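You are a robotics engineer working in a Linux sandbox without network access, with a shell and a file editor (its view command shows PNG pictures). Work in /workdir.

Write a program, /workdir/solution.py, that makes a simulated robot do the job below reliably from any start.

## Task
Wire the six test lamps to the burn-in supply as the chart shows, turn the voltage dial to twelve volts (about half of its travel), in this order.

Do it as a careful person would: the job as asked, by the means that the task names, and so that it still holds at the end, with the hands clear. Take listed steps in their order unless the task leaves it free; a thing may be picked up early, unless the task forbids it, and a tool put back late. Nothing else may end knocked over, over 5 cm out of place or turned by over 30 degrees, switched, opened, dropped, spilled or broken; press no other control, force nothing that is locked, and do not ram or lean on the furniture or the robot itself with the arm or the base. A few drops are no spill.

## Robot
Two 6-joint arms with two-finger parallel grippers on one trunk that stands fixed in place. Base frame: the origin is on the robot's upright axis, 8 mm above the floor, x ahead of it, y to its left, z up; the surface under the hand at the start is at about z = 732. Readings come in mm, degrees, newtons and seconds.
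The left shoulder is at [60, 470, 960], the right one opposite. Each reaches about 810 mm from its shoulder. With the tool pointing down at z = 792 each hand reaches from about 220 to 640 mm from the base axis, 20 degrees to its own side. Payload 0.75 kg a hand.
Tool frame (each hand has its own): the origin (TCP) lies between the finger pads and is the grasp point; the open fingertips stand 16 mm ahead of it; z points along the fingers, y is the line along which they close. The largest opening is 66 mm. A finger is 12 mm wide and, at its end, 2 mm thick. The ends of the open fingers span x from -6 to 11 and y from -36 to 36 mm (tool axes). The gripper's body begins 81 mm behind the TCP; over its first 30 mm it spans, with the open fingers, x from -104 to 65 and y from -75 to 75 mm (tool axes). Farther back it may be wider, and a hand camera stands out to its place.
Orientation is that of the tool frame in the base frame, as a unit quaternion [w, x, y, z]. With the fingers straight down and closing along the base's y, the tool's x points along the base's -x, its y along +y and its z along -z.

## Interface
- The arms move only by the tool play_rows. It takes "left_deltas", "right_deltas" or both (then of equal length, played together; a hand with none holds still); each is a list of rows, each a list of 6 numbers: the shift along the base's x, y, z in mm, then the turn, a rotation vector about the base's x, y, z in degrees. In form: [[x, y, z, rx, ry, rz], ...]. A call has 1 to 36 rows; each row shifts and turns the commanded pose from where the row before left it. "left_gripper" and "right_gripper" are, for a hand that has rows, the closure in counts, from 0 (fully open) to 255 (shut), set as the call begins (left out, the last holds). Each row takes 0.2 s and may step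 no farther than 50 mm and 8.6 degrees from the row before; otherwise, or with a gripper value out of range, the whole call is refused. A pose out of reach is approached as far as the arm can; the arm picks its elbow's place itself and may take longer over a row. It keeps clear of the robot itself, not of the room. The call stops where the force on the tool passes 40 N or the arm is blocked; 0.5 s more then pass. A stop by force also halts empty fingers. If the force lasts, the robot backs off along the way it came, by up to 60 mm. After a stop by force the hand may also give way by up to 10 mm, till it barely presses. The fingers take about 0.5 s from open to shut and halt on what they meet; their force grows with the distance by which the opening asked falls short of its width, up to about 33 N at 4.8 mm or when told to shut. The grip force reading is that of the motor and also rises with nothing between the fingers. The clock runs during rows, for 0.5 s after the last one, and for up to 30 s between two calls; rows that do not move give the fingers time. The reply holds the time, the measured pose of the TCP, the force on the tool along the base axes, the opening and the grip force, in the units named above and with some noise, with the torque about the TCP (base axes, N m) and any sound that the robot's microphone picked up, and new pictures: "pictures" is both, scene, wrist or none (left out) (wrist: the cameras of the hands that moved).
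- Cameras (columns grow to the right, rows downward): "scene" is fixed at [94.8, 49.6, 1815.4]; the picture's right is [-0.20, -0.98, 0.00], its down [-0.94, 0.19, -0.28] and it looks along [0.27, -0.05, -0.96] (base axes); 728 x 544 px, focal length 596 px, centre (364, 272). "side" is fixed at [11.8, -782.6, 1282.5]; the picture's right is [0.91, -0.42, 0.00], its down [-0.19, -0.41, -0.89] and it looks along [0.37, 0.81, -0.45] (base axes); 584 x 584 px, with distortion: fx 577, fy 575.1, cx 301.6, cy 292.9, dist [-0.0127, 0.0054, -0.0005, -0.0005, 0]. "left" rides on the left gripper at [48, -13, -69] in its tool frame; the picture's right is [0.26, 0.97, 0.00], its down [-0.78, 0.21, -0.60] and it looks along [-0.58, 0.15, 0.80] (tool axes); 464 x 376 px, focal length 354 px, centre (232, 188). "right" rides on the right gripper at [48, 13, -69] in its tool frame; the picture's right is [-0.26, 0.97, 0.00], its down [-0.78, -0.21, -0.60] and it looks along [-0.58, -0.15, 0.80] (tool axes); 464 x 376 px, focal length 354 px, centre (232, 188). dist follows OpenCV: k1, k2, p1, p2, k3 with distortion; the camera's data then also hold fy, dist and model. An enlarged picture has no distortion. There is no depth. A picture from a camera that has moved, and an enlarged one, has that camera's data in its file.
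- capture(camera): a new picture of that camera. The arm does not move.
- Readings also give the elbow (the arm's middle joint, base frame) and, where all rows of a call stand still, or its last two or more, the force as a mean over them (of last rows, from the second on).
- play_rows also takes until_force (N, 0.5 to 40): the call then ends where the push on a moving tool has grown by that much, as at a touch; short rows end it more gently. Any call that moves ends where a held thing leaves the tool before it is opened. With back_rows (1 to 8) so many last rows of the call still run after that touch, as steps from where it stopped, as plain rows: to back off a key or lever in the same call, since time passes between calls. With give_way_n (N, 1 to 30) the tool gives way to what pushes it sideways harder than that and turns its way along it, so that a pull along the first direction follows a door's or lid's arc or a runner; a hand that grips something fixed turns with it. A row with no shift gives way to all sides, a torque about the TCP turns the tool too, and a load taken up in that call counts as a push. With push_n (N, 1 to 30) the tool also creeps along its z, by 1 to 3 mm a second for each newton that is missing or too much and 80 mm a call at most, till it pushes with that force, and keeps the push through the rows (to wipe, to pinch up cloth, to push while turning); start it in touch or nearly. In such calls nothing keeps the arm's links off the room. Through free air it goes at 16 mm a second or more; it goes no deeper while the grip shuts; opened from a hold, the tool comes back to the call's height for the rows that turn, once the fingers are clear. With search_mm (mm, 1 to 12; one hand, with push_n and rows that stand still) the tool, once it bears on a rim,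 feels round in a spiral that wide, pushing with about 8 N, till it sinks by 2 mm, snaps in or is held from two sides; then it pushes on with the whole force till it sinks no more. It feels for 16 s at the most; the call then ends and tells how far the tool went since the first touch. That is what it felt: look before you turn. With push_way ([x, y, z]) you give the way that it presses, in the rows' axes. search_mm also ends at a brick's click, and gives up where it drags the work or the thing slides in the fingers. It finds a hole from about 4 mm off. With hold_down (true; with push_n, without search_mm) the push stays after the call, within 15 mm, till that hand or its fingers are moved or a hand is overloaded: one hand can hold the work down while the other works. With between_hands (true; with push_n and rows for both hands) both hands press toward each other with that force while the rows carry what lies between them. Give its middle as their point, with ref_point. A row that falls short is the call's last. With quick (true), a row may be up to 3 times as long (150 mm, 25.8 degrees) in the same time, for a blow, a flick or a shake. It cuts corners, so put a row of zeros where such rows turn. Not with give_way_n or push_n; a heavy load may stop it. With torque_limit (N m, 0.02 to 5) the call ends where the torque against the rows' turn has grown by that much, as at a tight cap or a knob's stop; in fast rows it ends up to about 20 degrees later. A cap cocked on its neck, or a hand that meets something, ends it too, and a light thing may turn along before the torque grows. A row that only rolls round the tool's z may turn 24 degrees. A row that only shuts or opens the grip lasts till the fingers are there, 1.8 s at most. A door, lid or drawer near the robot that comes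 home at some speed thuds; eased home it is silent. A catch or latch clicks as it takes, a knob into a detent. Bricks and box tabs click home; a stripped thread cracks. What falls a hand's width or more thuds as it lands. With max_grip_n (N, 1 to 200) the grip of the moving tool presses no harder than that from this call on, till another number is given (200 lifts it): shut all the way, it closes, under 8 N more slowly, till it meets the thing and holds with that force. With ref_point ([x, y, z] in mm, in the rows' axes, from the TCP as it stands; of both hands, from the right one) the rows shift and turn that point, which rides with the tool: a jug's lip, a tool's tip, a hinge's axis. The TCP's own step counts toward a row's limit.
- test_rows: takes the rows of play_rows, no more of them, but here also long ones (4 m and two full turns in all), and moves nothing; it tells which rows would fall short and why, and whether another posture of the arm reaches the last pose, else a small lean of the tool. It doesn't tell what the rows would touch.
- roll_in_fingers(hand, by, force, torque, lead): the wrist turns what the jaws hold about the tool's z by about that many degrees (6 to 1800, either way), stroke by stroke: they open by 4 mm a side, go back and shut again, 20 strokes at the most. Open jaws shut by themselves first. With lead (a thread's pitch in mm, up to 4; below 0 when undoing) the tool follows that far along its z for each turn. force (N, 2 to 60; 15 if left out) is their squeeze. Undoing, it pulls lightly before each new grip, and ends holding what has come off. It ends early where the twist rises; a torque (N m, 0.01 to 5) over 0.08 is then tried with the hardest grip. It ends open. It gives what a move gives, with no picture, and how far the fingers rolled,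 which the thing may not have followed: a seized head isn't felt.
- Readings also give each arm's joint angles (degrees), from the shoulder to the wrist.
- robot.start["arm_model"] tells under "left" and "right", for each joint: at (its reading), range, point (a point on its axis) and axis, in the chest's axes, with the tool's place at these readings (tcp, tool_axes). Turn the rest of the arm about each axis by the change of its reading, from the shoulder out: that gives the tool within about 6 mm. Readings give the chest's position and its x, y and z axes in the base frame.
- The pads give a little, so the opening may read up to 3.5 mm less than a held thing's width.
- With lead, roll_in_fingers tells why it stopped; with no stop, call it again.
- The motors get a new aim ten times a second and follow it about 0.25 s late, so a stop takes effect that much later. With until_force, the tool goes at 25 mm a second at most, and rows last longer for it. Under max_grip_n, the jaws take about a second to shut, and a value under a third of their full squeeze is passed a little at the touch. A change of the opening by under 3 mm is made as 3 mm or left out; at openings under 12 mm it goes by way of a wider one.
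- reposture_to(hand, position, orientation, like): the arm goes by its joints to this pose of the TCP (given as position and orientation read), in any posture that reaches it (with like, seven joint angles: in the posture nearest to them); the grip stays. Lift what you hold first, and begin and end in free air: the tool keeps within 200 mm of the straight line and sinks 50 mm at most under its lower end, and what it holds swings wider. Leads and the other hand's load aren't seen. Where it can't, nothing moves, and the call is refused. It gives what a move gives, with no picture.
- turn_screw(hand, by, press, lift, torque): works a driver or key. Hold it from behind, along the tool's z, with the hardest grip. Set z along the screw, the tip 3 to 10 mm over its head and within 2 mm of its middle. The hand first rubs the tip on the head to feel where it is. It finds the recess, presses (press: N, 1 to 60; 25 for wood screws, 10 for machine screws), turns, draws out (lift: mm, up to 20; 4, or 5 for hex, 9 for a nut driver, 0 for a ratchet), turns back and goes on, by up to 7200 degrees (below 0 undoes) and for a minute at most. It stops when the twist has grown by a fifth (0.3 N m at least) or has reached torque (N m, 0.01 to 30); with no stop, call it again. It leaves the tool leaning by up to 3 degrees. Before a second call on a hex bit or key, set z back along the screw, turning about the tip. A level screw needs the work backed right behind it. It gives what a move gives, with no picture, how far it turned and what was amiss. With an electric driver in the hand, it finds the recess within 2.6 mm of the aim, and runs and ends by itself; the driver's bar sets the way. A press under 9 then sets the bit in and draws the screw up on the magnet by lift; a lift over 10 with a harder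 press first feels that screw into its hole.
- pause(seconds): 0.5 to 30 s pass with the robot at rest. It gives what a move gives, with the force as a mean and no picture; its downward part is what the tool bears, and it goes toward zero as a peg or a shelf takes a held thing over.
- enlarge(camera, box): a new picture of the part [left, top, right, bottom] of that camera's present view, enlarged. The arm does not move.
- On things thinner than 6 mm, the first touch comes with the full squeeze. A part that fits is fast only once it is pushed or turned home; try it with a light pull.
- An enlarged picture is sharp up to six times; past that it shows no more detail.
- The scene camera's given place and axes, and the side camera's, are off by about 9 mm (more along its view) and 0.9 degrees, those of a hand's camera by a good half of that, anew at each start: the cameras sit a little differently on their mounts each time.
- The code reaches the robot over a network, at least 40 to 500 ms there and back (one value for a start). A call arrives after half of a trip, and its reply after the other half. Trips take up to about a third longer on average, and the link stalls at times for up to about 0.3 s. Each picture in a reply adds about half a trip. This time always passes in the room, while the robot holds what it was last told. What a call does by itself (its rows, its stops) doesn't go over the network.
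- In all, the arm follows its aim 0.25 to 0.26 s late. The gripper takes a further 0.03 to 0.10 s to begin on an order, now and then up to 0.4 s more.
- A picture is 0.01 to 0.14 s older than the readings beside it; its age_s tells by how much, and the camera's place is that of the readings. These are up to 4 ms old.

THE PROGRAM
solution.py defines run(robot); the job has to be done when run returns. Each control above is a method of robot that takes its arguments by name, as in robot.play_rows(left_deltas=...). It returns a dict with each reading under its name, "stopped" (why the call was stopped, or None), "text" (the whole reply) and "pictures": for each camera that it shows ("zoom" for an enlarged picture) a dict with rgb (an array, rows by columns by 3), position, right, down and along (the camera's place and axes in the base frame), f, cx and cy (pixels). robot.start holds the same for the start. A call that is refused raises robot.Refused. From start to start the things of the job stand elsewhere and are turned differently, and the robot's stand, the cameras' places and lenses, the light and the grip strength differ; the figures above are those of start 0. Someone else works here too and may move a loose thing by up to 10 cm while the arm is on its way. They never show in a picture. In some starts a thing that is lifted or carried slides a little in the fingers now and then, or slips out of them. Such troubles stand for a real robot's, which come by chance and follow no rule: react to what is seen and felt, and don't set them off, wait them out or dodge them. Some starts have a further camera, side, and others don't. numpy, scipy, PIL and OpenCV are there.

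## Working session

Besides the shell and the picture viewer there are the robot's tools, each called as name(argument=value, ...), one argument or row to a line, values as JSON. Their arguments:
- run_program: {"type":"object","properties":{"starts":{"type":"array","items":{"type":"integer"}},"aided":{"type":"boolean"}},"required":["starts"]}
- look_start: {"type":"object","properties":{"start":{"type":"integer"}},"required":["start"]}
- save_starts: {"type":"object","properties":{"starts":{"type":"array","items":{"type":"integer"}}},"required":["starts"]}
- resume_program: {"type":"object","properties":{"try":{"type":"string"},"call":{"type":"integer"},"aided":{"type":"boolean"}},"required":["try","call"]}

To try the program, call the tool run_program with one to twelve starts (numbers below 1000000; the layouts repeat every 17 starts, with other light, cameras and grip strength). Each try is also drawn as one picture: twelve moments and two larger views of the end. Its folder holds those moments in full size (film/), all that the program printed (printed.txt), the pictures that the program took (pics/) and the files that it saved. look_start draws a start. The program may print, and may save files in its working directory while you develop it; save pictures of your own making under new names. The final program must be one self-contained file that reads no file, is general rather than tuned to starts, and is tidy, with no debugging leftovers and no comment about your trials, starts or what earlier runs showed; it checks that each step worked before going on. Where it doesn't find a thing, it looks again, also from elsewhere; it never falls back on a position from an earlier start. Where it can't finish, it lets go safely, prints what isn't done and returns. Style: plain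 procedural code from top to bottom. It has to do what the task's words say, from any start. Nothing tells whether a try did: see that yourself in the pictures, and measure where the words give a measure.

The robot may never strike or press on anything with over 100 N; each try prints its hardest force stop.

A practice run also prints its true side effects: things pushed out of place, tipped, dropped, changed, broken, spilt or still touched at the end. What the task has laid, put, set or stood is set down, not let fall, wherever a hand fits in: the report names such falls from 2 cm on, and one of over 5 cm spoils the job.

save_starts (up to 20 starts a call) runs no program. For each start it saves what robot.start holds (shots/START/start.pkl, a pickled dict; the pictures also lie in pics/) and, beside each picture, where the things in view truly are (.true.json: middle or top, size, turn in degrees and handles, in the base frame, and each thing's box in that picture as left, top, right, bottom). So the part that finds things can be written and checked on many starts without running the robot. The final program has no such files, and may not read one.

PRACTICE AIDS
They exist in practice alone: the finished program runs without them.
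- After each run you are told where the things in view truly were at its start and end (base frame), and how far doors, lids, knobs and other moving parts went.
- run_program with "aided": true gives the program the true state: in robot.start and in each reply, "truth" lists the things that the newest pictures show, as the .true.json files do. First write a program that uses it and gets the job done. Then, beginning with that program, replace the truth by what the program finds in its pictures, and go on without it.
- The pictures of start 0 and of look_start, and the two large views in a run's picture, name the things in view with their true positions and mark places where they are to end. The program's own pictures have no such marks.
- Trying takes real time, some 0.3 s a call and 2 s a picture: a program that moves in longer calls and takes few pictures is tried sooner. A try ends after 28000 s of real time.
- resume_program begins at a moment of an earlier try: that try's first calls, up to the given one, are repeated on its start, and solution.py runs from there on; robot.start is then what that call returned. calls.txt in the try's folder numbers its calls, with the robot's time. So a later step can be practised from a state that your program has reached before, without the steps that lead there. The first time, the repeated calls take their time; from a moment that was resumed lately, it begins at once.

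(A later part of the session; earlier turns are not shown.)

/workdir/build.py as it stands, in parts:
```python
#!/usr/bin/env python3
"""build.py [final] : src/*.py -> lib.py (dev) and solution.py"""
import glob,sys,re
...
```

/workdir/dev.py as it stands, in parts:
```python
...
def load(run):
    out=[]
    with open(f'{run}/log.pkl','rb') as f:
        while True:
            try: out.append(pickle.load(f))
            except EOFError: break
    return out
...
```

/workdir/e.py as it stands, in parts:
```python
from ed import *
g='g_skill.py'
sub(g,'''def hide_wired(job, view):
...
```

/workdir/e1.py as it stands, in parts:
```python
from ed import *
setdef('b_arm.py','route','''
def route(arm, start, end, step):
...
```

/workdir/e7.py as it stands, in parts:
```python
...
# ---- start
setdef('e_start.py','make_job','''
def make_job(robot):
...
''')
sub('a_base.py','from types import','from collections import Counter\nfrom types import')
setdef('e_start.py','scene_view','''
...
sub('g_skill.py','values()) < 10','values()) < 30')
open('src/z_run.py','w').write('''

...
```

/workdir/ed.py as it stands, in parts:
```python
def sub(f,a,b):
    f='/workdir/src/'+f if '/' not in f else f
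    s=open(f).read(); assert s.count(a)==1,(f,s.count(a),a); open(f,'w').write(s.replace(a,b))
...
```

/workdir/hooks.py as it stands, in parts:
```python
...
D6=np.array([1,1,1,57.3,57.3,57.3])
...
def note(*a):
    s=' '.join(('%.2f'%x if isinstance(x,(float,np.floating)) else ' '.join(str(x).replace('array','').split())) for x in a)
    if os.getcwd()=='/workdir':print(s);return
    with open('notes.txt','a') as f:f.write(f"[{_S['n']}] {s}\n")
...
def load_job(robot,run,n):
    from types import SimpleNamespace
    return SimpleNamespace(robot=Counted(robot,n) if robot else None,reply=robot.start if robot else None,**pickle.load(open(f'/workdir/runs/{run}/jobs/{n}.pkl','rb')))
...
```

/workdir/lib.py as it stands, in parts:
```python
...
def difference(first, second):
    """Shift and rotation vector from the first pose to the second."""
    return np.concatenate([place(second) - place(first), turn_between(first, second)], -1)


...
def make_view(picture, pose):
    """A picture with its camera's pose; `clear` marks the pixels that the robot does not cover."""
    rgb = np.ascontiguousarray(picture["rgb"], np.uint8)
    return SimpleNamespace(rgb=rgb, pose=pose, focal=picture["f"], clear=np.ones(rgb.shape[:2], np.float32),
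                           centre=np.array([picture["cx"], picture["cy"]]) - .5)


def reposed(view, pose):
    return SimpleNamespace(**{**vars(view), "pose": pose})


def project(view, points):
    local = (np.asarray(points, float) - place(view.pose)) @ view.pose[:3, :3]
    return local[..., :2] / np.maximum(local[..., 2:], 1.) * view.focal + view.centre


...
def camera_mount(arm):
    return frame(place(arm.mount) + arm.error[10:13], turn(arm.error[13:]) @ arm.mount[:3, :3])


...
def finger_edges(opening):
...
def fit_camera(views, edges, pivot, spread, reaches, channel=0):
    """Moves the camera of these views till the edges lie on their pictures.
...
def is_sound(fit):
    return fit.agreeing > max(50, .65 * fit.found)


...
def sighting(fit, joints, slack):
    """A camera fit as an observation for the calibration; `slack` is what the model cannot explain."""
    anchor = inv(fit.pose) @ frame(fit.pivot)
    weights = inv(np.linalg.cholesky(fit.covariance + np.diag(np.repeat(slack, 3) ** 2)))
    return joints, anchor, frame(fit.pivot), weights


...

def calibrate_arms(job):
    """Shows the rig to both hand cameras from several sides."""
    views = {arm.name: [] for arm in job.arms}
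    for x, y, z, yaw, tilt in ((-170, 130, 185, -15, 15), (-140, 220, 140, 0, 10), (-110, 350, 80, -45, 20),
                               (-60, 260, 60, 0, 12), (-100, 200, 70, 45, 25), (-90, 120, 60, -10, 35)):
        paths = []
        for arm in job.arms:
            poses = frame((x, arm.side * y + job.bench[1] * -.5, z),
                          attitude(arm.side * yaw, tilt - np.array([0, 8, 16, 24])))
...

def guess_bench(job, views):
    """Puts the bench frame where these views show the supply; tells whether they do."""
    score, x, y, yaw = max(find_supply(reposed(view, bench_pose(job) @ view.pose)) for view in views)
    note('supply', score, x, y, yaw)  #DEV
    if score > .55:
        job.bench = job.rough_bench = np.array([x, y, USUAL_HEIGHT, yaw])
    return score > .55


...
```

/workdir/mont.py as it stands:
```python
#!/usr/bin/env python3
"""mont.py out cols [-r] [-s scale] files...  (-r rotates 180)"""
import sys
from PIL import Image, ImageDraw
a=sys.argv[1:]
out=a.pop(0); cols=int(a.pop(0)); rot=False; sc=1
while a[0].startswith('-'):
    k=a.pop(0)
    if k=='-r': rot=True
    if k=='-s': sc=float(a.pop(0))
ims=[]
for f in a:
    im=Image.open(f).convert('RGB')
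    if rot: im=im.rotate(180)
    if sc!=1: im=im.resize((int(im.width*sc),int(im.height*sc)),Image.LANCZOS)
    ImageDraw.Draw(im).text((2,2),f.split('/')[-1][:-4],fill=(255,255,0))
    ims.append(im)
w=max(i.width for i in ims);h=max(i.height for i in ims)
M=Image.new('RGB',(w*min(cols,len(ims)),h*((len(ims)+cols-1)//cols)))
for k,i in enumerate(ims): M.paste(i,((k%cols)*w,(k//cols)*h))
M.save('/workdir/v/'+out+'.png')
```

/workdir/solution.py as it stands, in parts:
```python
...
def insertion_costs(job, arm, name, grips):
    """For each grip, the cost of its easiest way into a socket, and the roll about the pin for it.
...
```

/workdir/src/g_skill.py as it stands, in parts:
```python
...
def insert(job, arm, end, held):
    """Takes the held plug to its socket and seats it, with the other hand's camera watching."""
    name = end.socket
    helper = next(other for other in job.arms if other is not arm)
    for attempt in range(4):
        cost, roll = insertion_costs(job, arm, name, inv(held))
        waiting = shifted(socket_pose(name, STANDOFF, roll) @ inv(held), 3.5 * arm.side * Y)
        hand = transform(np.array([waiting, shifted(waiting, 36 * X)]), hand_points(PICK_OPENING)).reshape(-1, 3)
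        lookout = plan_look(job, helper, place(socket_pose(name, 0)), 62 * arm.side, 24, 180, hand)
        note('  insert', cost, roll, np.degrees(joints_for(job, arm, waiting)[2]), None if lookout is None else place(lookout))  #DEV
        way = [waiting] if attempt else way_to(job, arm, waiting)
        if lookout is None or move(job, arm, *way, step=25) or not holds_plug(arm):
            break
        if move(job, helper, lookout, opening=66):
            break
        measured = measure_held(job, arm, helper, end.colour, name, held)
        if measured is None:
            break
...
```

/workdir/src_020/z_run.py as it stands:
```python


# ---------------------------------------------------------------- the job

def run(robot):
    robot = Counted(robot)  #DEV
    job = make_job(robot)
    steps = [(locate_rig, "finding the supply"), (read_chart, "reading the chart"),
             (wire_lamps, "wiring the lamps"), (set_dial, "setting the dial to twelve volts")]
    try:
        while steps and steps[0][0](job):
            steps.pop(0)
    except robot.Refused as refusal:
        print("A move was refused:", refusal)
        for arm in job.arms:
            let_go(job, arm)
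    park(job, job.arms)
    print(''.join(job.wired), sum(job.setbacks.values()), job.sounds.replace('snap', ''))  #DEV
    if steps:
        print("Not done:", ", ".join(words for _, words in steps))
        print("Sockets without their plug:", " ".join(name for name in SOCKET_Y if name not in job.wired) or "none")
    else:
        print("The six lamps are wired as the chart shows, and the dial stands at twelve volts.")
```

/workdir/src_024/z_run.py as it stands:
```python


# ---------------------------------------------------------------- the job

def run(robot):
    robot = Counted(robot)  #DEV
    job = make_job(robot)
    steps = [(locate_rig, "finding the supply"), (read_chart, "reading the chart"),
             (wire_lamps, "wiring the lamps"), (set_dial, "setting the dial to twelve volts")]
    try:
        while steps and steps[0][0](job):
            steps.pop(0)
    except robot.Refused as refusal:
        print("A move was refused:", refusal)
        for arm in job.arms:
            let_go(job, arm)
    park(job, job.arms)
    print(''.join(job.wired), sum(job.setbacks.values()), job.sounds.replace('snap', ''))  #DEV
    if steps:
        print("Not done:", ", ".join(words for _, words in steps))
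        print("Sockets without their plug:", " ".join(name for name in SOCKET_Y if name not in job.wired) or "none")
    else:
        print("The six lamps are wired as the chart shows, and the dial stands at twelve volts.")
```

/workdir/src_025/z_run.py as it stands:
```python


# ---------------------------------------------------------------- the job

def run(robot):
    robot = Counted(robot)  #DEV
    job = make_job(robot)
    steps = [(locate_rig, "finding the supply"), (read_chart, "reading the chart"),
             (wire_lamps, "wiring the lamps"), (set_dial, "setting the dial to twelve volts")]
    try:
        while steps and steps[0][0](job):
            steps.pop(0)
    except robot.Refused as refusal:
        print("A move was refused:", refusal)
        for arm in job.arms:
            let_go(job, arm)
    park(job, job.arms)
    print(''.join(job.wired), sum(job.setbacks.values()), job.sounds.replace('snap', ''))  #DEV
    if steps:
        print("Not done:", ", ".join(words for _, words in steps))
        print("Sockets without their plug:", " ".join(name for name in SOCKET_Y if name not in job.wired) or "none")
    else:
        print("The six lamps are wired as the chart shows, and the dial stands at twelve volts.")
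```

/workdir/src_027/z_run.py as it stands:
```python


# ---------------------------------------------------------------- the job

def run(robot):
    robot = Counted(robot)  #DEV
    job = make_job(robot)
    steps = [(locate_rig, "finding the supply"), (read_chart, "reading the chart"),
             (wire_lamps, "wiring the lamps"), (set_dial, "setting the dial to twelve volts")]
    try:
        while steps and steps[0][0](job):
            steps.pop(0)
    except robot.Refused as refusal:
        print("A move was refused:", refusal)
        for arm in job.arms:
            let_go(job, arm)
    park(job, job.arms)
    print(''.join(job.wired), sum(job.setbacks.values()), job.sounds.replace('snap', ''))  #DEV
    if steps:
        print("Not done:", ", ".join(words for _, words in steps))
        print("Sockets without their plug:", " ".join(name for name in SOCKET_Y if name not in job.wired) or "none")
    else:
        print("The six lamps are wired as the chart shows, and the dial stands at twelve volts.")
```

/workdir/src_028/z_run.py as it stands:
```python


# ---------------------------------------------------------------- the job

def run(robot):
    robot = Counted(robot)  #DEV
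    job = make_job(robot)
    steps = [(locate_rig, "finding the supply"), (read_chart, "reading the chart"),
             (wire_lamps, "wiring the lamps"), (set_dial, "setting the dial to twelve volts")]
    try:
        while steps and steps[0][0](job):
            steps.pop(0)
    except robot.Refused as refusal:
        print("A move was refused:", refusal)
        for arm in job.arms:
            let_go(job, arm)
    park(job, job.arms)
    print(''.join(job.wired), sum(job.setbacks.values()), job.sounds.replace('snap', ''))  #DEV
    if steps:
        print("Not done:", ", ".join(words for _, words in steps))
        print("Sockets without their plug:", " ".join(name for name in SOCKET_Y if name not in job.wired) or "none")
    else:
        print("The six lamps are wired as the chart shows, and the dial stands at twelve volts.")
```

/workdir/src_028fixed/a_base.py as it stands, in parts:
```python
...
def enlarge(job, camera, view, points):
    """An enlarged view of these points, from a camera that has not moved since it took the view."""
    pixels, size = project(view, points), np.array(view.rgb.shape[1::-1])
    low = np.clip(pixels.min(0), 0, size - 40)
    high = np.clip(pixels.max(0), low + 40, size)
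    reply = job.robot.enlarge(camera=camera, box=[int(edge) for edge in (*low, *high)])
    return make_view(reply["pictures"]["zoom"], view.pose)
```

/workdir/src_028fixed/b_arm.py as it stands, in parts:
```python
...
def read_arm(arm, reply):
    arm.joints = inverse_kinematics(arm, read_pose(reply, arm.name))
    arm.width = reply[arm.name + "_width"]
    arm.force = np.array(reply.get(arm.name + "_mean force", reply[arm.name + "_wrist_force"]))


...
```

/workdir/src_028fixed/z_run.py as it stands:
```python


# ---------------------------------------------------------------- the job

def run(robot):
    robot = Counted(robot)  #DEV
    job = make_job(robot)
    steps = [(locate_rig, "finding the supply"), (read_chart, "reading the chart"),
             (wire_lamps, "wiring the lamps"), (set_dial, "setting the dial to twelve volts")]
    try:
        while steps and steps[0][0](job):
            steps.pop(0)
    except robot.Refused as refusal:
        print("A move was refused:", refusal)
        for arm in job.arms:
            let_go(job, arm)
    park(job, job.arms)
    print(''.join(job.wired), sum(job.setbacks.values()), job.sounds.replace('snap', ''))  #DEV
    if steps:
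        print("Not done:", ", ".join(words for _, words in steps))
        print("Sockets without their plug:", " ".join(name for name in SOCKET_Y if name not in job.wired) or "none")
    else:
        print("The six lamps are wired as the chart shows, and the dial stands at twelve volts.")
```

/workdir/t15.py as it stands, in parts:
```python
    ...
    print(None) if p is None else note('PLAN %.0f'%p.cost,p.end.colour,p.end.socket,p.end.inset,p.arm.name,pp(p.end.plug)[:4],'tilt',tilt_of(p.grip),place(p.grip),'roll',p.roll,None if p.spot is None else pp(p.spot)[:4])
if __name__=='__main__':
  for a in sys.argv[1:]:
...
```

resume_program(
  try="028_start107",
  call=366,
)

```text
start 107: the program ran to its end; ended at 829 s after 8 calls; force stops 1, the hardest at 40 N; side effects: bi yellow lead b is still touched; picture: runs/030_start107/film.png
truly, at the start (base frame, mm): red lead middle [372.0, 83.0, 753.0]; red plug middle [380.0, 335.0, 756.0], turned -47.0 degrees; red plug middle [359.0, -168.0, 756.0], turned -102.0 degrees; yellow lead middle [266.0, -37.0, 753.0]; yellow plug middle [303.0, 212.0, 756.0], turned -72.0 degrees; yellow plug middle [229.0, -286.0, 756.0], turned -65.0 degrees; blue lead middle [443.0, -31.0, 753.0]; blue plug middle [470.0, 216.0, 756.0], turned -68.0 degrees; blue plug middle [411.0, -275.0, 756.0], turned -128.0 degrees; white lead middle [311.0, -87.0, 753.0]; white plug middle [334.0, 164.0, 756.0], turned -89.0 degrees; white plug middle [288.0, -338.0, 756.0], turned -56.0 degrees; green lead middle [433.0, 20.0, 753.0]; green plug middle [456.0, 269.0, 756.0], turned -113.0 degrees; green plug middle [448.0, -228.0, 756.0], turned -57.0 degrees; black lead middle [357.0, -13.0, 753.0]
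truly, at the end (base frame, mm): red lead middle [368.0, 289.0, 755.0]; red plug middle [401.0, 540.0, 756.0], turned 173.0 degrees; red plug middle [342.0, 38.0, 756.0], turned -7.0 degrees; yellow lead middle [389.0, 160.0, 762.0]; yellow plug middle [424.0, 405.0, 756.0], turned 29.0 degrees; yellow plug middle [458.0, -40.0, 796.0], turned 72.0 degrees; blue lead middle [415.0, 272.0, 762.0]; blue plug middle [479.0, 508.0, 756.0], turned -11.0 degrees; blue plug middle [475.0, 84.0, 795.0], turned -163.0 degrees; white lead middle [280.0, -269.0, 753.0]; white plug middle [325.0, -23.0, 756.0], turned -131.0 degrees; white plug middle [267.0, -516.0, 756.0], turned 39.0 degrees; green lead middle [322.0, -288.0, 765.0]; green plug middle [453.0, -125.0, 794.0], turned 7.0 degrees; green plug middle [323.0, -392.0, 756.0], turned -33.0 degrees; black lead middle [358.0, -264.0, 761.0]
366 start [ 5.7  0.2  0.3 -0.   0.1  0.2] [-24.   1.  -1.] None
366 0.8 [ 6.2  0.   0.7 -0.1  0.2  0.5] [-23.  -3.  -1.] None
366 0 [ 6.2  0.1  0.7 -0.1  0.2  0.5] [-24.  -2.  -0.] None
366 1.2 [ 7.4 -0.   1.6 -0.1 -0.   0.5] [-32.   5.  -1.] None
366 0 [ 7.3 -0.3  1.7  0.   0.1  0.4] [-36.   8.  -1.] None
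366 0 [7.3 0.6 2.1 0.1 0.2 0.5] [-40.  10.  -1.] None
```

resume_program(
  try="028_start107",
  call=394,
)

```text
start 107: the program ran to its end; ended at 861 s after 6 calls; force stops 0; side effects: bi yellow lead b is still touched; picture: runs/031_start107/film.png
truly, at the start (base frame, mm): red lead middle [372.0, 83.0, 753.0]; red plug middle [380.0, 335.0, 756.0], turned -47.0 degrees; red plug middle [359.0, -168.0, 756.0], turned -102.0 degrees; yellow lead middle [266.0, -37.0, 753.0]; yellow plug middle [303.0, 212.0, 756.0], turned -72.0 degrees; yellow plug middle [229.0, -286.0, 756.0], turned -65.0 degrees; blue lead middle [443.0, -31.0, 753.0]; blue plug middle [470.0, 216.0, 756.0], turned -68.0 degrees; blue plug middle [411.0, -275.0, 756.0], turned -128.0 degrees; white lead middle [311.0, -87.0, 753.0]; white plug middle [334.0, 164.0, 756.0], turned -89.0 degrees; white plug middle [288.0, -338.0, 756.0], turned -56.0 degrees; green lead middle [433.0, 20.0, 753.0]; green plug middle [456.0, 269.0, 756.0], turned -113.0 degrees; green plug middle [448.0, -228.0, 756.0], turned -57.0 degrees; black lead middle [357.0, -13.0, 753.0]
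truly, at the end (base frame, mm): red lead middle [368.0, 289.0, 755.0]; red plug middle [401.0, 540.0, 756.0], turned 173.0 degrees; red plug middle [337.0, 39.0, 756.0], turned -7.0 degrees; yellow lead middle [389.0, 158.0, 761.0]; yellow plug middle [424.0, 402.0, 756.0], turned 7.0 degrees; yellow plug middle [461.0, -40.0, 795.0], turned 82.0 degrees; blue lead middle [415.0, 272.0, 761.0]; blue plug middle [479.0, 508.0, 756.0], turned -12.0 degrees; blue plug middle [475.0, 84.0, 795.0], turned -166.0 degrees; white lead middle [280.0, -269.0, 753.0]; white plug middle [325.0, -23.0, 756.0], turned -131.0 degrees; white plug middle [267.0, -516.0, 756.0], turned 39.0 degrees; green lead middle [322.0, -288.0, 765.0]; green plug middle [453.0, -125.0, 794.0], turned 7.0 degrees; green plug middle [323.0, -392.0, 756.0], turned -33.0 degrees; black lead middle [358.0, -264.0, 761.0]
394 start [ 6.2 -1.2  0.3 -0.2  0.   0.1] [-27.   7.   3.] None
394 0.8 [ 8.  -1.   0.8  0.  -0.1 -0.2] [-26.   3.   1.] None
394 0 [ 8.  -1.   0.8  0.1 -0.2 -0.1] [-24.  -0.   1.] None
394 1.2 [ 9.7 -0.9  0.7  0.1 -0.2  0. ] [-30.   8.  -0.] snap
```

resume_program(
  try="028_start107",
  call=452,
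)

```text
start 107: the program ran to its end; ended at 934 s after 8 calls; force stops 4, the hardest at 40 N; side effects: bi yellow lead b is still touched; picture: runs/032_start107/film.png
truly, at the start (base frame, mm): red lead middle [372.0, 83.0, 753.0]; red plug middle [380.0, 335.0, 756.0], turned -47.0 degrees; red plug middle [359.0, -168.0, 756.0], turned -102.0 degrees; yellow lead middle [266.0, -37.0, 753.0]; yellow plug middle [303.0, 212.0, 756.0], turned -72.0 degrees; yellow plug middle [229.0, -286.0, 756.0], turned -65.0 degrees; blue lead middle [443.0, -31.0, 753.0]; blue plug middle [470.0, 216.0, 756.0], turned -68.0 degrees; blue plug middle [411.0, -275.0, 756.0], turned -128.0 degrees; white lead middle [311.0, -87.0, 753.0]; white plug middle [334.0, 164.0, 756.0], turned -89.0 degrees; white plug middle [288.0, -338.0, 756.0], turned -56.0 degrees; green lead middle [433.0, 20.0, 753.0]; green plug middle [456.0, 269.0, 756.0], turned -113.0 degrees; green plug middle [448.0, -228.0, 756.0], turned -57.0 degrees; black lead middle [357.0, -13.0, 753.0]
truly, at the end (base frame, mm): red lead middle [366.0, 290.0, 755.0]; red plug middle [401.0, 540.0, 756.0], turned 173.0 degrees; red plug middle [333.0, 40.0, 756.0], turned -5.0 degrees; yellow lead middle [382.0, 159.0, 759.0]; yellow plug middle [423.0, 402.0, 756.0], turned 26.0 degrees; yellow plug middle [453.0, -35.0, 781.0], turned 56.0 degrees; blue lead middle [415.0, 272.0, 761.0]; blue plug middle [479.0, 508.0, 756.0], turned -17.0 degrees; blue plug middle [475.0, 84.0, 795.0], turned -166.0 degrees; white lead middle [280.0, -269.0, 753.0]; white plug middle [325.0, -23.0, 756.0], turned -131.0 degrees; white plug middle [267.0, -516.0, 756.0], turned 39.0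 degrees; green lead middle [322.0, -288.0, 765.0]; green plug middle [453.0, -125.0, 794.0], turned 7.0 degrees; green plug middle [323.0, -392.0, 756.0], turned -33.0 degrees; black lead middle [358.0, -264.0, 761.0]
452 start [  1.7   4.7 -13.9   0.4   1.3  -0.2] [-18.   0.  -0.] None
452 0.8 [  1.9   4.8 -13.7   0.1   1.6   0.2] [-31.  15.   1.] None
452 0 [  1.9   4.8 -13.7   0.1   1.6   0.2] [-31.  17.   2.] None
452 1.2 [  1.5   5.1 -13.3   0.3   1.8   0.6] [-3.  5.  1.] None
452 0 [  1.7   5.1 -13.4   0.2   1.9   0.6] [-4. -2. -0.] None
452 0 [  1.8   4.8 -13.4  -0.    1.9   0.6] [-12.   3.   2.] None
```

```bash
cd /workdir && ls runs/030_start107/pics | tail; python mont.py m30 2 -s 1.3 $(ls runs/030_start107/pics/*zoom*.png | tail -2) $(ls runs/031_start107/pics/*zoom*.png | tail -2)
```

```text
410_right.json
410_right.png
411_zoom.json
411_zoom.png
417_zoom.json
417_zoom.png
```

View /workdir/v/m30.png

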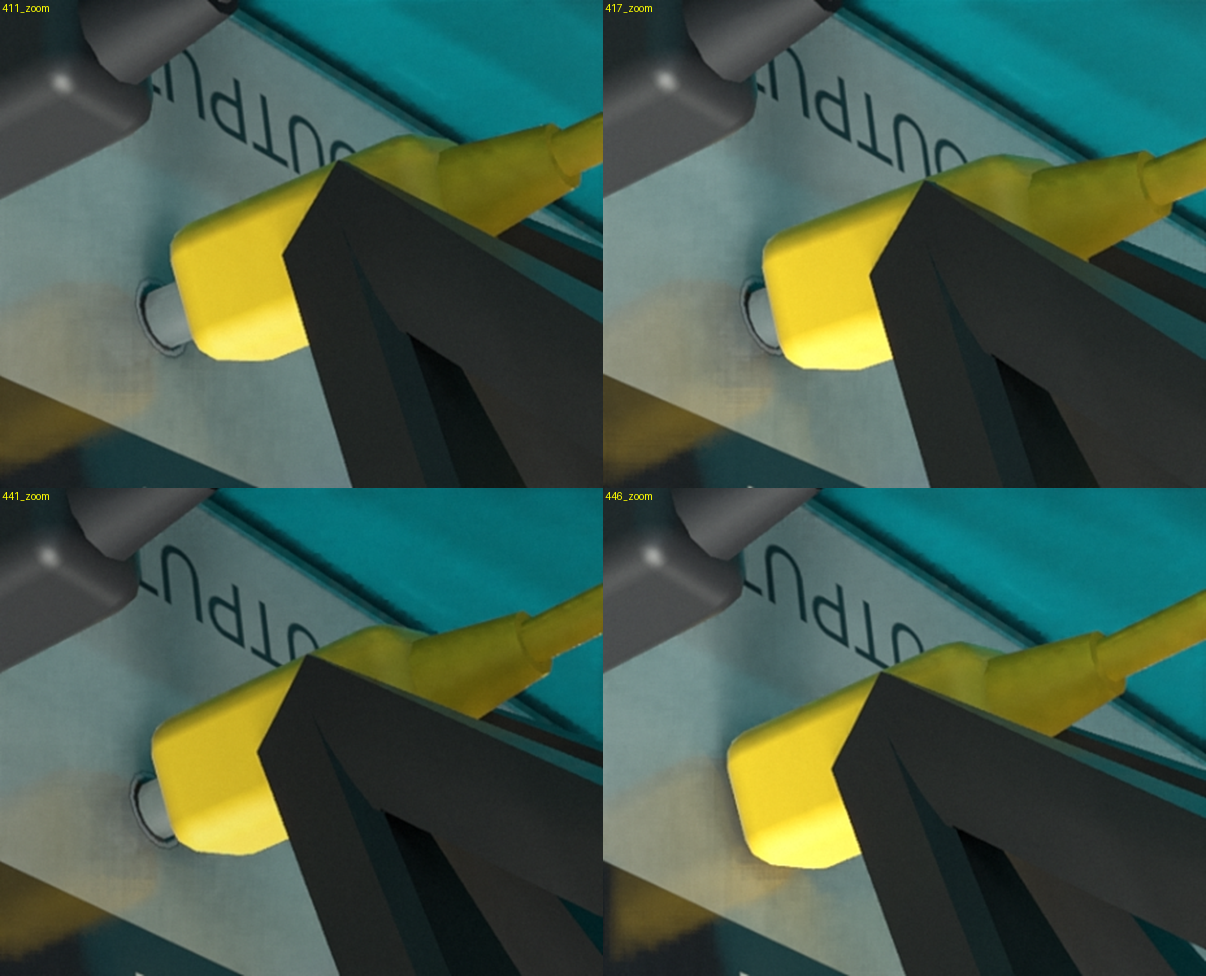

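```bash
cd /workdir && grep -h fingers runs/02[4578]_start*/notes.txt | awk '{print $3}' | sort -n | tr '\n' ' '; echo; grep fingers runs/02[4578]_start*/notes.txt | awk '$3<66'; ls runs/028_start106/pics | head -50 | tr '\n' ' '; grep -h STOPPED runs/02[4578]_start*/notes.txt | cut -d' ' -f2- | cut -c1-70| sort | uniq -c | sort -rn | head -30
```

```text
34 58 65 70 71 71 71 72 72 72 73 73 73 73 74 74 74 74 74 74 74 74 75 75 75 75 75 75 75 75 75 76 76 76 76 76 76 76 76 76 76 76 76 76 76 76 76 76 76 76 76 76 76 76 76 76 76 76 76 76 76 76 76 76 76 76 76 76 76 76 76 76 76 76 76 76 76 76 76 76 76 76 76 76 76 76 76 76 76 76 76 76 76 76 76 76 
runs/024_start71/notes.txt:[25] fingers 65 [-1. -0.5 2.1 -0.1 0.8 -0.6]
runs/027_start116/notes.txt:[25] fingers 58 [-0.6 -0.3 1. 0. 0.7 -0.6]
runs/028_start106/notes.txt:[25] fingers 34 [ 11.4 -6.4 -32.9 -1.5 0.7 3.3]
000_left.json 000_left.png 000_right.json 000_right.png 000_scene.json 000_scene.png 000_side.json 000_side.png 002_scene.json 002_scene.png 004_scene.json 004_scene.png 005_zoom.json 005_zoom.png 006_zoom.json 006_zoom.png 007_zoom.json 007_zoom.png 010_left.json 010_left.png 011_right.json 011_right.png 013_left.json 013_left.png 014_right.json 014_right.png 017_left.json 017_left.png 018_right.json 018_right.png 020_left.json 020_left.png 021_right.json 021_right.png 024_left.json 024_left.png 025_right.json 025_right.png 027_left.json 027_left.png 028_right.json 028_right.png 031_left.json 031_left.png 032_right.json 032_right.png 034_scene.json 034_scene.png 035_zoom.json 035_zoom.png       9 STOPPED stopped in row 4 (left hand): the arm was blocked; the command
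      7 STOPPED stopped in row 3 (right hand): the force on the tool passed it
      4 STOPPED stopped in row 3 (left hand): the force on the tool passed its
      4 STOPPED stopped in row 3 (left hand): the arm was blocked; the command
      3 STOPPED stopped in row 4 (left hand): the force on the tool passed its
      3 STOPPED stopped in row 2 (right hand): the force on the tool passed it
      2 STOPPED stopped in row 4 (right hand): the force on the tool passed it
      2 STOPPED stopped in row 1 (right hand): the force on the tool passed it
      1 STOPPED stopped in row 1 (right hand): the arm was blocked; the comman
      1 STOPPED stopped in row 1 (left hand): the force on the tool passed its
```

```bash
cd /workdir && cat > t40.py <<'E'
import sys,glob,json,cv2,numpy as np
from lib import *
import hooks
def data(d):
    job=hooks.load_job(None,d,min(int(f.split('/')[-1][:-4]) for f in glob.glob(f'runs/{d}/jobs/*')))
    for arm in job.arms:
        fs=sorted(glob.glob(f'runs/{d}/pics/0??_{arm.name}.png'))[1:7]
        j=json.load(open(fs[0][:-3]+'json'))
        yield arm,j,[cv2.imread(f)[...,::-1].copy() for f in fs]
if __name__=='__main__':
    out=[]
    for d in sys.argv[1:]:
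        for arm,j,ims in data(d):
            own=make_view({**j,'rgb':np.max(ims,0)},arm.mount)
            fit=fit_camera([own],finger_edges(66),np.zeros(3),(6,.01),(12,10,7,4,2,1,1),1)
            print(d,arm.name,fit.agreeing,fit.found,difference(arm.mount,fit.pose)*D6,difference(arm.mount,camera_mount(arm))*D6)
            im=own.rgb.copy()
            for P,c in((arm.mount,(255,0,0)),(fit.pose,(255,0,255)),(camera_mount(arm),(0,255,0))):
                for u in project(reposed(own,P),finger_edges(66)[:,:3]):cv2.circle(im,tuple(int(a+.5) for a in u),1,c,-1)
            out.append(im)
    cv2.imwrite('v/fing.png',np.vstack([np.hstack(out[i:i+2]) for i in range(0,len(out),2)])[...,::-1])
E
python t40.py 028_start106 027_start116
```

```text
028_start106 left 76 76 [ 2.  -7.6 -4.8 -0.3  0.2  0. ] [ 2.4 -7.5 -4.6 -0.2 -0.   0. ]
028_start106 right 34 45 [ -0.   -0.5 -31.5  -1.3  -0.1   3.3] [-11.2   6.3   2.4   0.3  -0.8   0. ]
027_start116 left 60 63 [-14.4  -2.9  16.   -0.2   0.2  -0.6] [-13.5  -2.7  16.5  -0.3  -0.5  -0.3]
027_start116 right 76 76 [ 4.8  2.  -8.6  0.3 -0.1  0.2] [ 5.3  1.6 -8.3  0.1 -0.4  0.1]
```

View /workdir/v/fing.png

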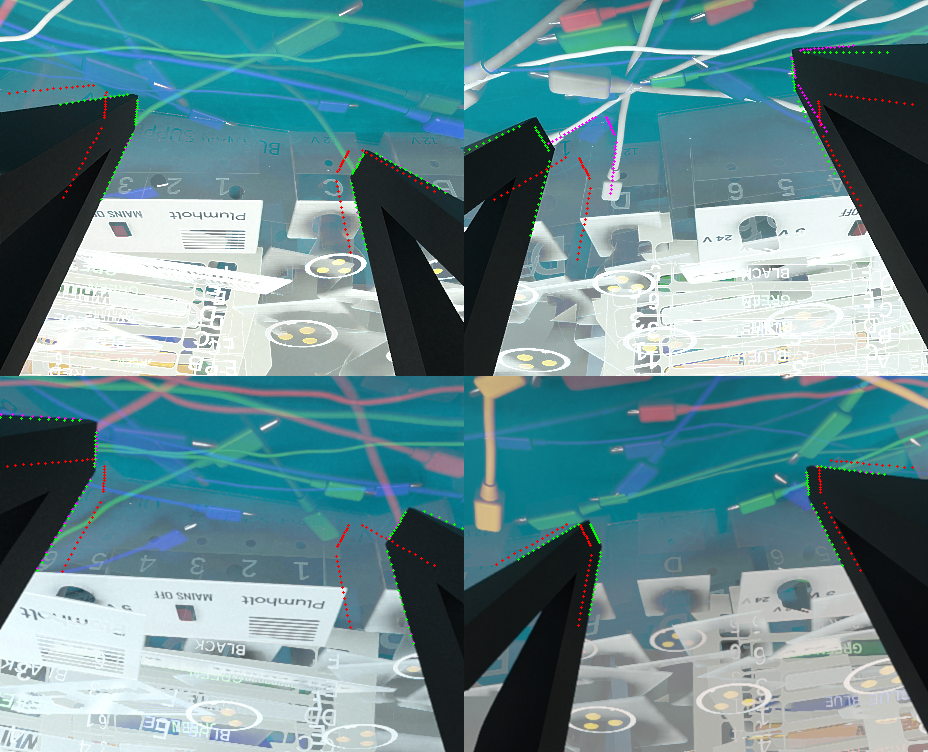

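```bash
cd /workdir && python - <<'E'
from ed import *
sub('e_start.py',"""    for arm in job.arms:
        own = reposed(views[arm.name][0], arm.mount)
        own.rgb, own.clear = np.max([view.rgb for view in views[arm.name]], 0), np.ones_like(own.clear)
        fit = fit_camera([own], finger_edges(arm.width), np.zeros(3), (6, .01), (12, 10, 7, 4, 2, 1, 1), 1)
        note('fingers', fit.agreeing, difference(camera_mount(arm), fit.pose) * D6)  #DEV
        if is_sound(fit):
            arm.finger_fit = sighting(fit, None, (.15, .008))
""","""    for arm in job.arms:
        fit_fingers(arm, views[arm.name])
""")
sub('e_start.py','''def calibrate_arms(job):''','''def fit_fingers(arm, views):
    """Notes where a hand camera sees its own fingers, which alone are dark in all of its views."""
    own = reposed(views[0], None)
    own.rgb, own.clear = np.max([view.rgb for view in views], 0), np.ones_like(own.clear)
    fits = [fit_camera([reposed(own, mount)], finger_edges(arm.width), np.zeros(3), (6, .01), reaches, channel=1)
            for mount in (arm.mount, camera_mount(arm)) for reaches in ((12, 10, 7, 4, 2, 1, 1), (5, 4, 2, 1, 1))]
    fit = max(fits, key=lambda fit: fit.agreeing)
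    note('fingers', fit.agreeing, difference(camera_mount(arm), fit.pose) * D6, [fit.agreeing for fit in fits])  #DEV
    if is_sound(fit):
        arm.finger_fit = sighting(fit, None, (.15, .008))


def calibrate_arms(job):''')
sub('e_start.py',"\n\n\n\ndef guess_bench","\n\n\ndef guess_bench")
E
python build.py empty.py
cat > t41.py <<'E'
from t40 import *
for d in sys.argv[1:]:
    for arm,j,ims in data(d):
        arm.width=66
        fit_fingers(arm,[make_view({**j,'rgb':im},None) for im in ims])
E
python t41.py 028_start106 027_start116 024_start71 028_start107; sed -n 60,90p src/d_plug.py; python -m pyflakes lib.py 2>&1 | head
```

```text
fingers 76 [-0.4 -0.1 -0.2 -0.1 0.3 -0. ] [76, 58, 76, 76]
fingers 72 [-1.1 -0.1 -2.1 0.2 0.4 0.1] [34, 31, 72, 72]
fingers 61 [-0.7 -0.4 -0.3 -0.1 0.4 -0.4] [60, 27, 61, 61]
fingers 76 [-0.4 0.4 -0.3 0.2 0.3 0.1] [76, 76, 76, 76]
fingers 65 [-1.2 -0.3 -0.6 -0.1 0.9 -0.3] [65, 44, 65, 65]
fingers 76 [-0.3 0.6 -0.3 0.3 0.3 0. ] [76, 76, 76, 76]
fingers 76 [-0.5 -0.5 -0. -0.2 0.2 -0.4] [76, 76, 76, 76]
fingers 76 [-0.2 0.3 -0.1 0.2 0.2 0.1] [76, 76, 76, 76]

    def flat(points):
        local = (points - eye) @ axes.T
        return (local[:, :2] / local[:, 2:] * norm(eye)).astype(np.float32)

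    hull = corners[cv2.convexHull(flat(corners), returnPoints=False)[:, 0]]
    points, ways = [], []
    for start, end in zip(hull, np.roll(hull, -1, 0)):
        way = unit(np.cross(end - start, start - eye))
        way *= np.sign(way @ start)
        count = 9 if start[0] != end[0] else 5
        points += list(np.linspace(start, end, count) + rounding * way)
        ways += [way] * count
    points, ways = np.array(points), np.array(ways)
    stubs = flat(grid([-30, -26, -22, -18, 17, 20, 23], [0], [0]))
    free = norm(flat(points + ways)[:, None] - stubs, axis=2).min(1) > 4.2
    points, ways = list(points[free]), list(ways[free])
    for x, side in grid([-17, -19, -21, -23], [-1, 1]):
        point = x * X + side * sideways * np.interp(x, [-24, -14], [3.1, 4.6])
        if cv2.pointPolygonTest(flat(hull), flat(point[None])[0].tolist(), True) < -rounding - 1:
            points.append(point)
            ways.append(side * sideways)
    return np.array(points), np.array(ways)


def outline_match(view, image, poses):
    """For each pose, how well the image falls off across the plug's silhouette (1 at best)."""
    points, ways = plug_outline(place(inv(poses[0]) @ view.pose))
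    shown = sample(view.clear, project(view, transform(poses[0], points + ways))) > .99
    offsets = np.array([-1, 1])[:, None] * [.3, .8, 2.]
    probes = points[shown] + offsets[..., None, None] * ways[shown]
python3.13: No module named pyflakes
```

```bash
cd /workdir && python - <<'E'
from ed import *
sub('e_start.py',"""    fits = [fit_camera([reposed(own, mount)], finger_edges(arm.width), np.zeros(3), (6, .01), reaches, channel=1)
            for mount in (arm.mount, camera_mount(arm)) for reaches in ((12, 10, 7, 4, 2, 1, 1), (5, 4, 2, 1, 1))]
""","""    edges = finger_edges(arm.width)
    fits = [fit_camera([reposed(own, mount)], edges, np.zeros(3), (6, .01), (12, 10, 7, 4, 2, 1, 1), channel=1)
            for mount in (camera_mount(arm), arm.mount)]
""")
E
cat > lint.py <<'E'
import ast,builtins,re,symtable
s=open('solution.py').read();t=ast.parse(s)
top=set()
for n in t.body:
    if isinstance(n,ast.FunctionDef):top.add(n.name)
    elif isinstance(n,ast.Assign):top|={x.id for x in ast.walk(n.targets[0]) if isinstance(x,ast.Name)}
    elif isinstance(n,(ast.Import,ast.ImportFrom)):top|={(a.asname or a.name) for a in n.names}
loads={n.id for n in ast.walk(t) if isinstance(n,ast.Name) and isinstance(n.ctx,ast.Load)}
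print('unused top',top-loads)
def walk(tb):
    for sy in tb.get_symbols():
        if sy.is_global() and sy.is_referenced() and sy.get_name() not in top and not hasattr(builtins,sy.get_name()):print('UNDEFINED',tb.get_name(),sy.get_name())
    for c in tb.get_children():walk(c)
walk(symtable.symtable(s,'s','exec'))
for f in ast.walk(t):
    if isinstance(f,ast.FunctionDef):
        st={n.id for n in ast.walk(f) if isinstance(n,ast.Name) and isinstance(n.ctx,ast.Store)}|{a.arg for a in f.args.args}
        ld={n.id for n in ast.walk(f) if isinstance(n,ast.Name) and isinstance(n.ctx,ast.Load)}
        if st-ld-{'_'}:print('unused local',f.name,st-ld)
        if st&top:print('shadow',f.name,st&top)
attrs_st={k.arg for n in ast.walk(t) if isinstance(n,ast.Call) and getattr(n.func,'id','')=='SimpleNamespace' for k in n.keywords}|{n.attr for n in ast.walk(t) if isinstance(n,ast.Attribute) and isinstance(n.ctx,ast.Store)}
print('unused attrs',attrs_st-{n.attr for n in ast.walk(t) if isinstance(n,ast.Attribute) and isinstance(n.ctx,ast.Load)})
L=s.splitlines()
print(len(L),'lines; long',[i+1 for i,l in enumerate(L) if len(l)>120],'triple blank',len(re.findall(r'\n\n\n\n',s)))
print('nodoc',[f.name for f in t.body if isinstance(f,ast.FunctionDef) and not ast.get_docstring(f)])
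for i,l in enumerate(L):
    if re.match(r'(def |# ---)',l) and not (L[i-1]=='' and (L[i-2]=='' or L[i-2].startswith('# ---'))):print('spacing',i+1,l)
E
python build.py final && python lint.py
```

```text
unused top {'run'}
UNDEFINED top name
shadow enlarge {'edge'}
unused local insert {'cost'}
unused attrs {None, 'force'}
1928 lines; long [] triple blank 1
nodoc ['unit', 'turn', 'frame', 'place', 'shifted', 'transform', 'heading', 'reported_pose', 'reposed', 'project', 'blurred', 'ramp', 'read_pose', 'make_arm', 'read_arm', 'bench_pose', 'camera_mount', 'rows_between', 'set_opening', 'path_through', 'finger_edges', 'is_sound', 'hand_view', 'plug_look', 'shown_share', 'scene_view', 'track_rig', 'finger_points', 'box_distance', 'cheapest', 'holds_plug', 'grasp_pose', 'has_moved', 'run']
spacing 942 # ---------------------------------------------------------------- planning
```

```bash
cd /workdir && grep -E "UNSEATED|LOOSE IN" runs/02[4578]_start*/notes.txt | cut -c1-150; python - <<'E'
from ed import *
sub('a_base.py',"box=[int(edge) for edge in (*low, *high)]","box=[int(bound) for bound in (*low, *high)]")
sub('g_skill.py',"        cost, roll = insertion_costs(job, arm, name, inv(held))\n","        _, roll = insertion_costs(job, arm, name, inv(held))\n")
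sub('g_skill.py',"note('  insert', cost, roll,","note('  insert', _, roll,")
sub('b_arm.py',"""reply[arm.name + "_wrist_force"]))\n""","""reply[arm.name + "_wrist_force"]))  #DEV\n""")
import glob
fs=sorted(glob.glob('src/*.py'))
for i,f in enumerate(fs):
    s=open(f).read().strip('\n')
    open(f,'w').write(('\n\n' if i else '')+s+'\n')
E
python build.py final && python lint.py; grep -c "" solution.py; grep -h "dial" runs/02[457]_start*/notes.txt | awk '{print $5}' | tr '\n' ' '
```

```text
unused top {'run'}
UNDEFINED top name
unused attrs {None}
1927 lines; long [] triple blank 0
nodoc ['unit', 'turn', 'frame', 'place', 'shifted', 'transform', 'heading', 'reported_pose', 'reposed', 'project', 'blurred', 'ramp', 'read_pose', 'make_arm', 'read_arm', 'bench_pose', 'camera_mount', 'rows_between', 'set_opening', 'path_through', 'finger_edges', 'is_sound', 'hand_view', 'plug_look', 'shown_share', 'scene_view', 'track_rig', 'finger_points', 'box_distance', 'cheapest', 'holds_plug', 'grasp_pose', 'has_moved', 'run']
1927
0.8 -0.4 1.2 0.1 1.9 0. 1.1 -0.4 0.9 -0.4 1.1 -0.1 1.1 -0.3 1.3 0. 1.4 0.2 1. -0.3 1. 0.1 1.4 0.2 1.2 0. 1.3 0.2 0.5 -0.5 1. -0.3 1.7 0. -2. -3.2 1.7 0. 1.2 0. 1.5 0.1 2.5 2.1 1.6 0. 1.6 1.5] 1.1 -0.3 1.2 0.1 1.4 1. 1. -0.2 1.6 0.2 59.5] 0.3 0.8 -0.3 0.8 -0.3 1.5 0. 0.8 -0.3 0.8 0.2 1.5 0.2 
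```

```bash
cd /workdir && python - <<'E'
from ed import *
sub('z_run.py',"""(set_dial, "setting the dial to twelve volts")]""","""(set_dial, "setting the dial to twelve volts"),
             (wire_lamps, "making sure that the lamps are still wired")]""")
sub('z_run.py',"def run(robot):\n",'def run(robot):\n    """Takes the steps in order, each only if the one before it is seen to have worked."""\n')
E
python build.py final && python lint.py | head -4 && python build.py empty.py && cp -r src src_033 && df -h /workdir | tail -1
```

```text
unused top {'run'}
UNDEFINED top name
unused attrs {None}
1929 lines; long [] triple blank 0
/dev/vda        252G   35G   47G  43% /
```

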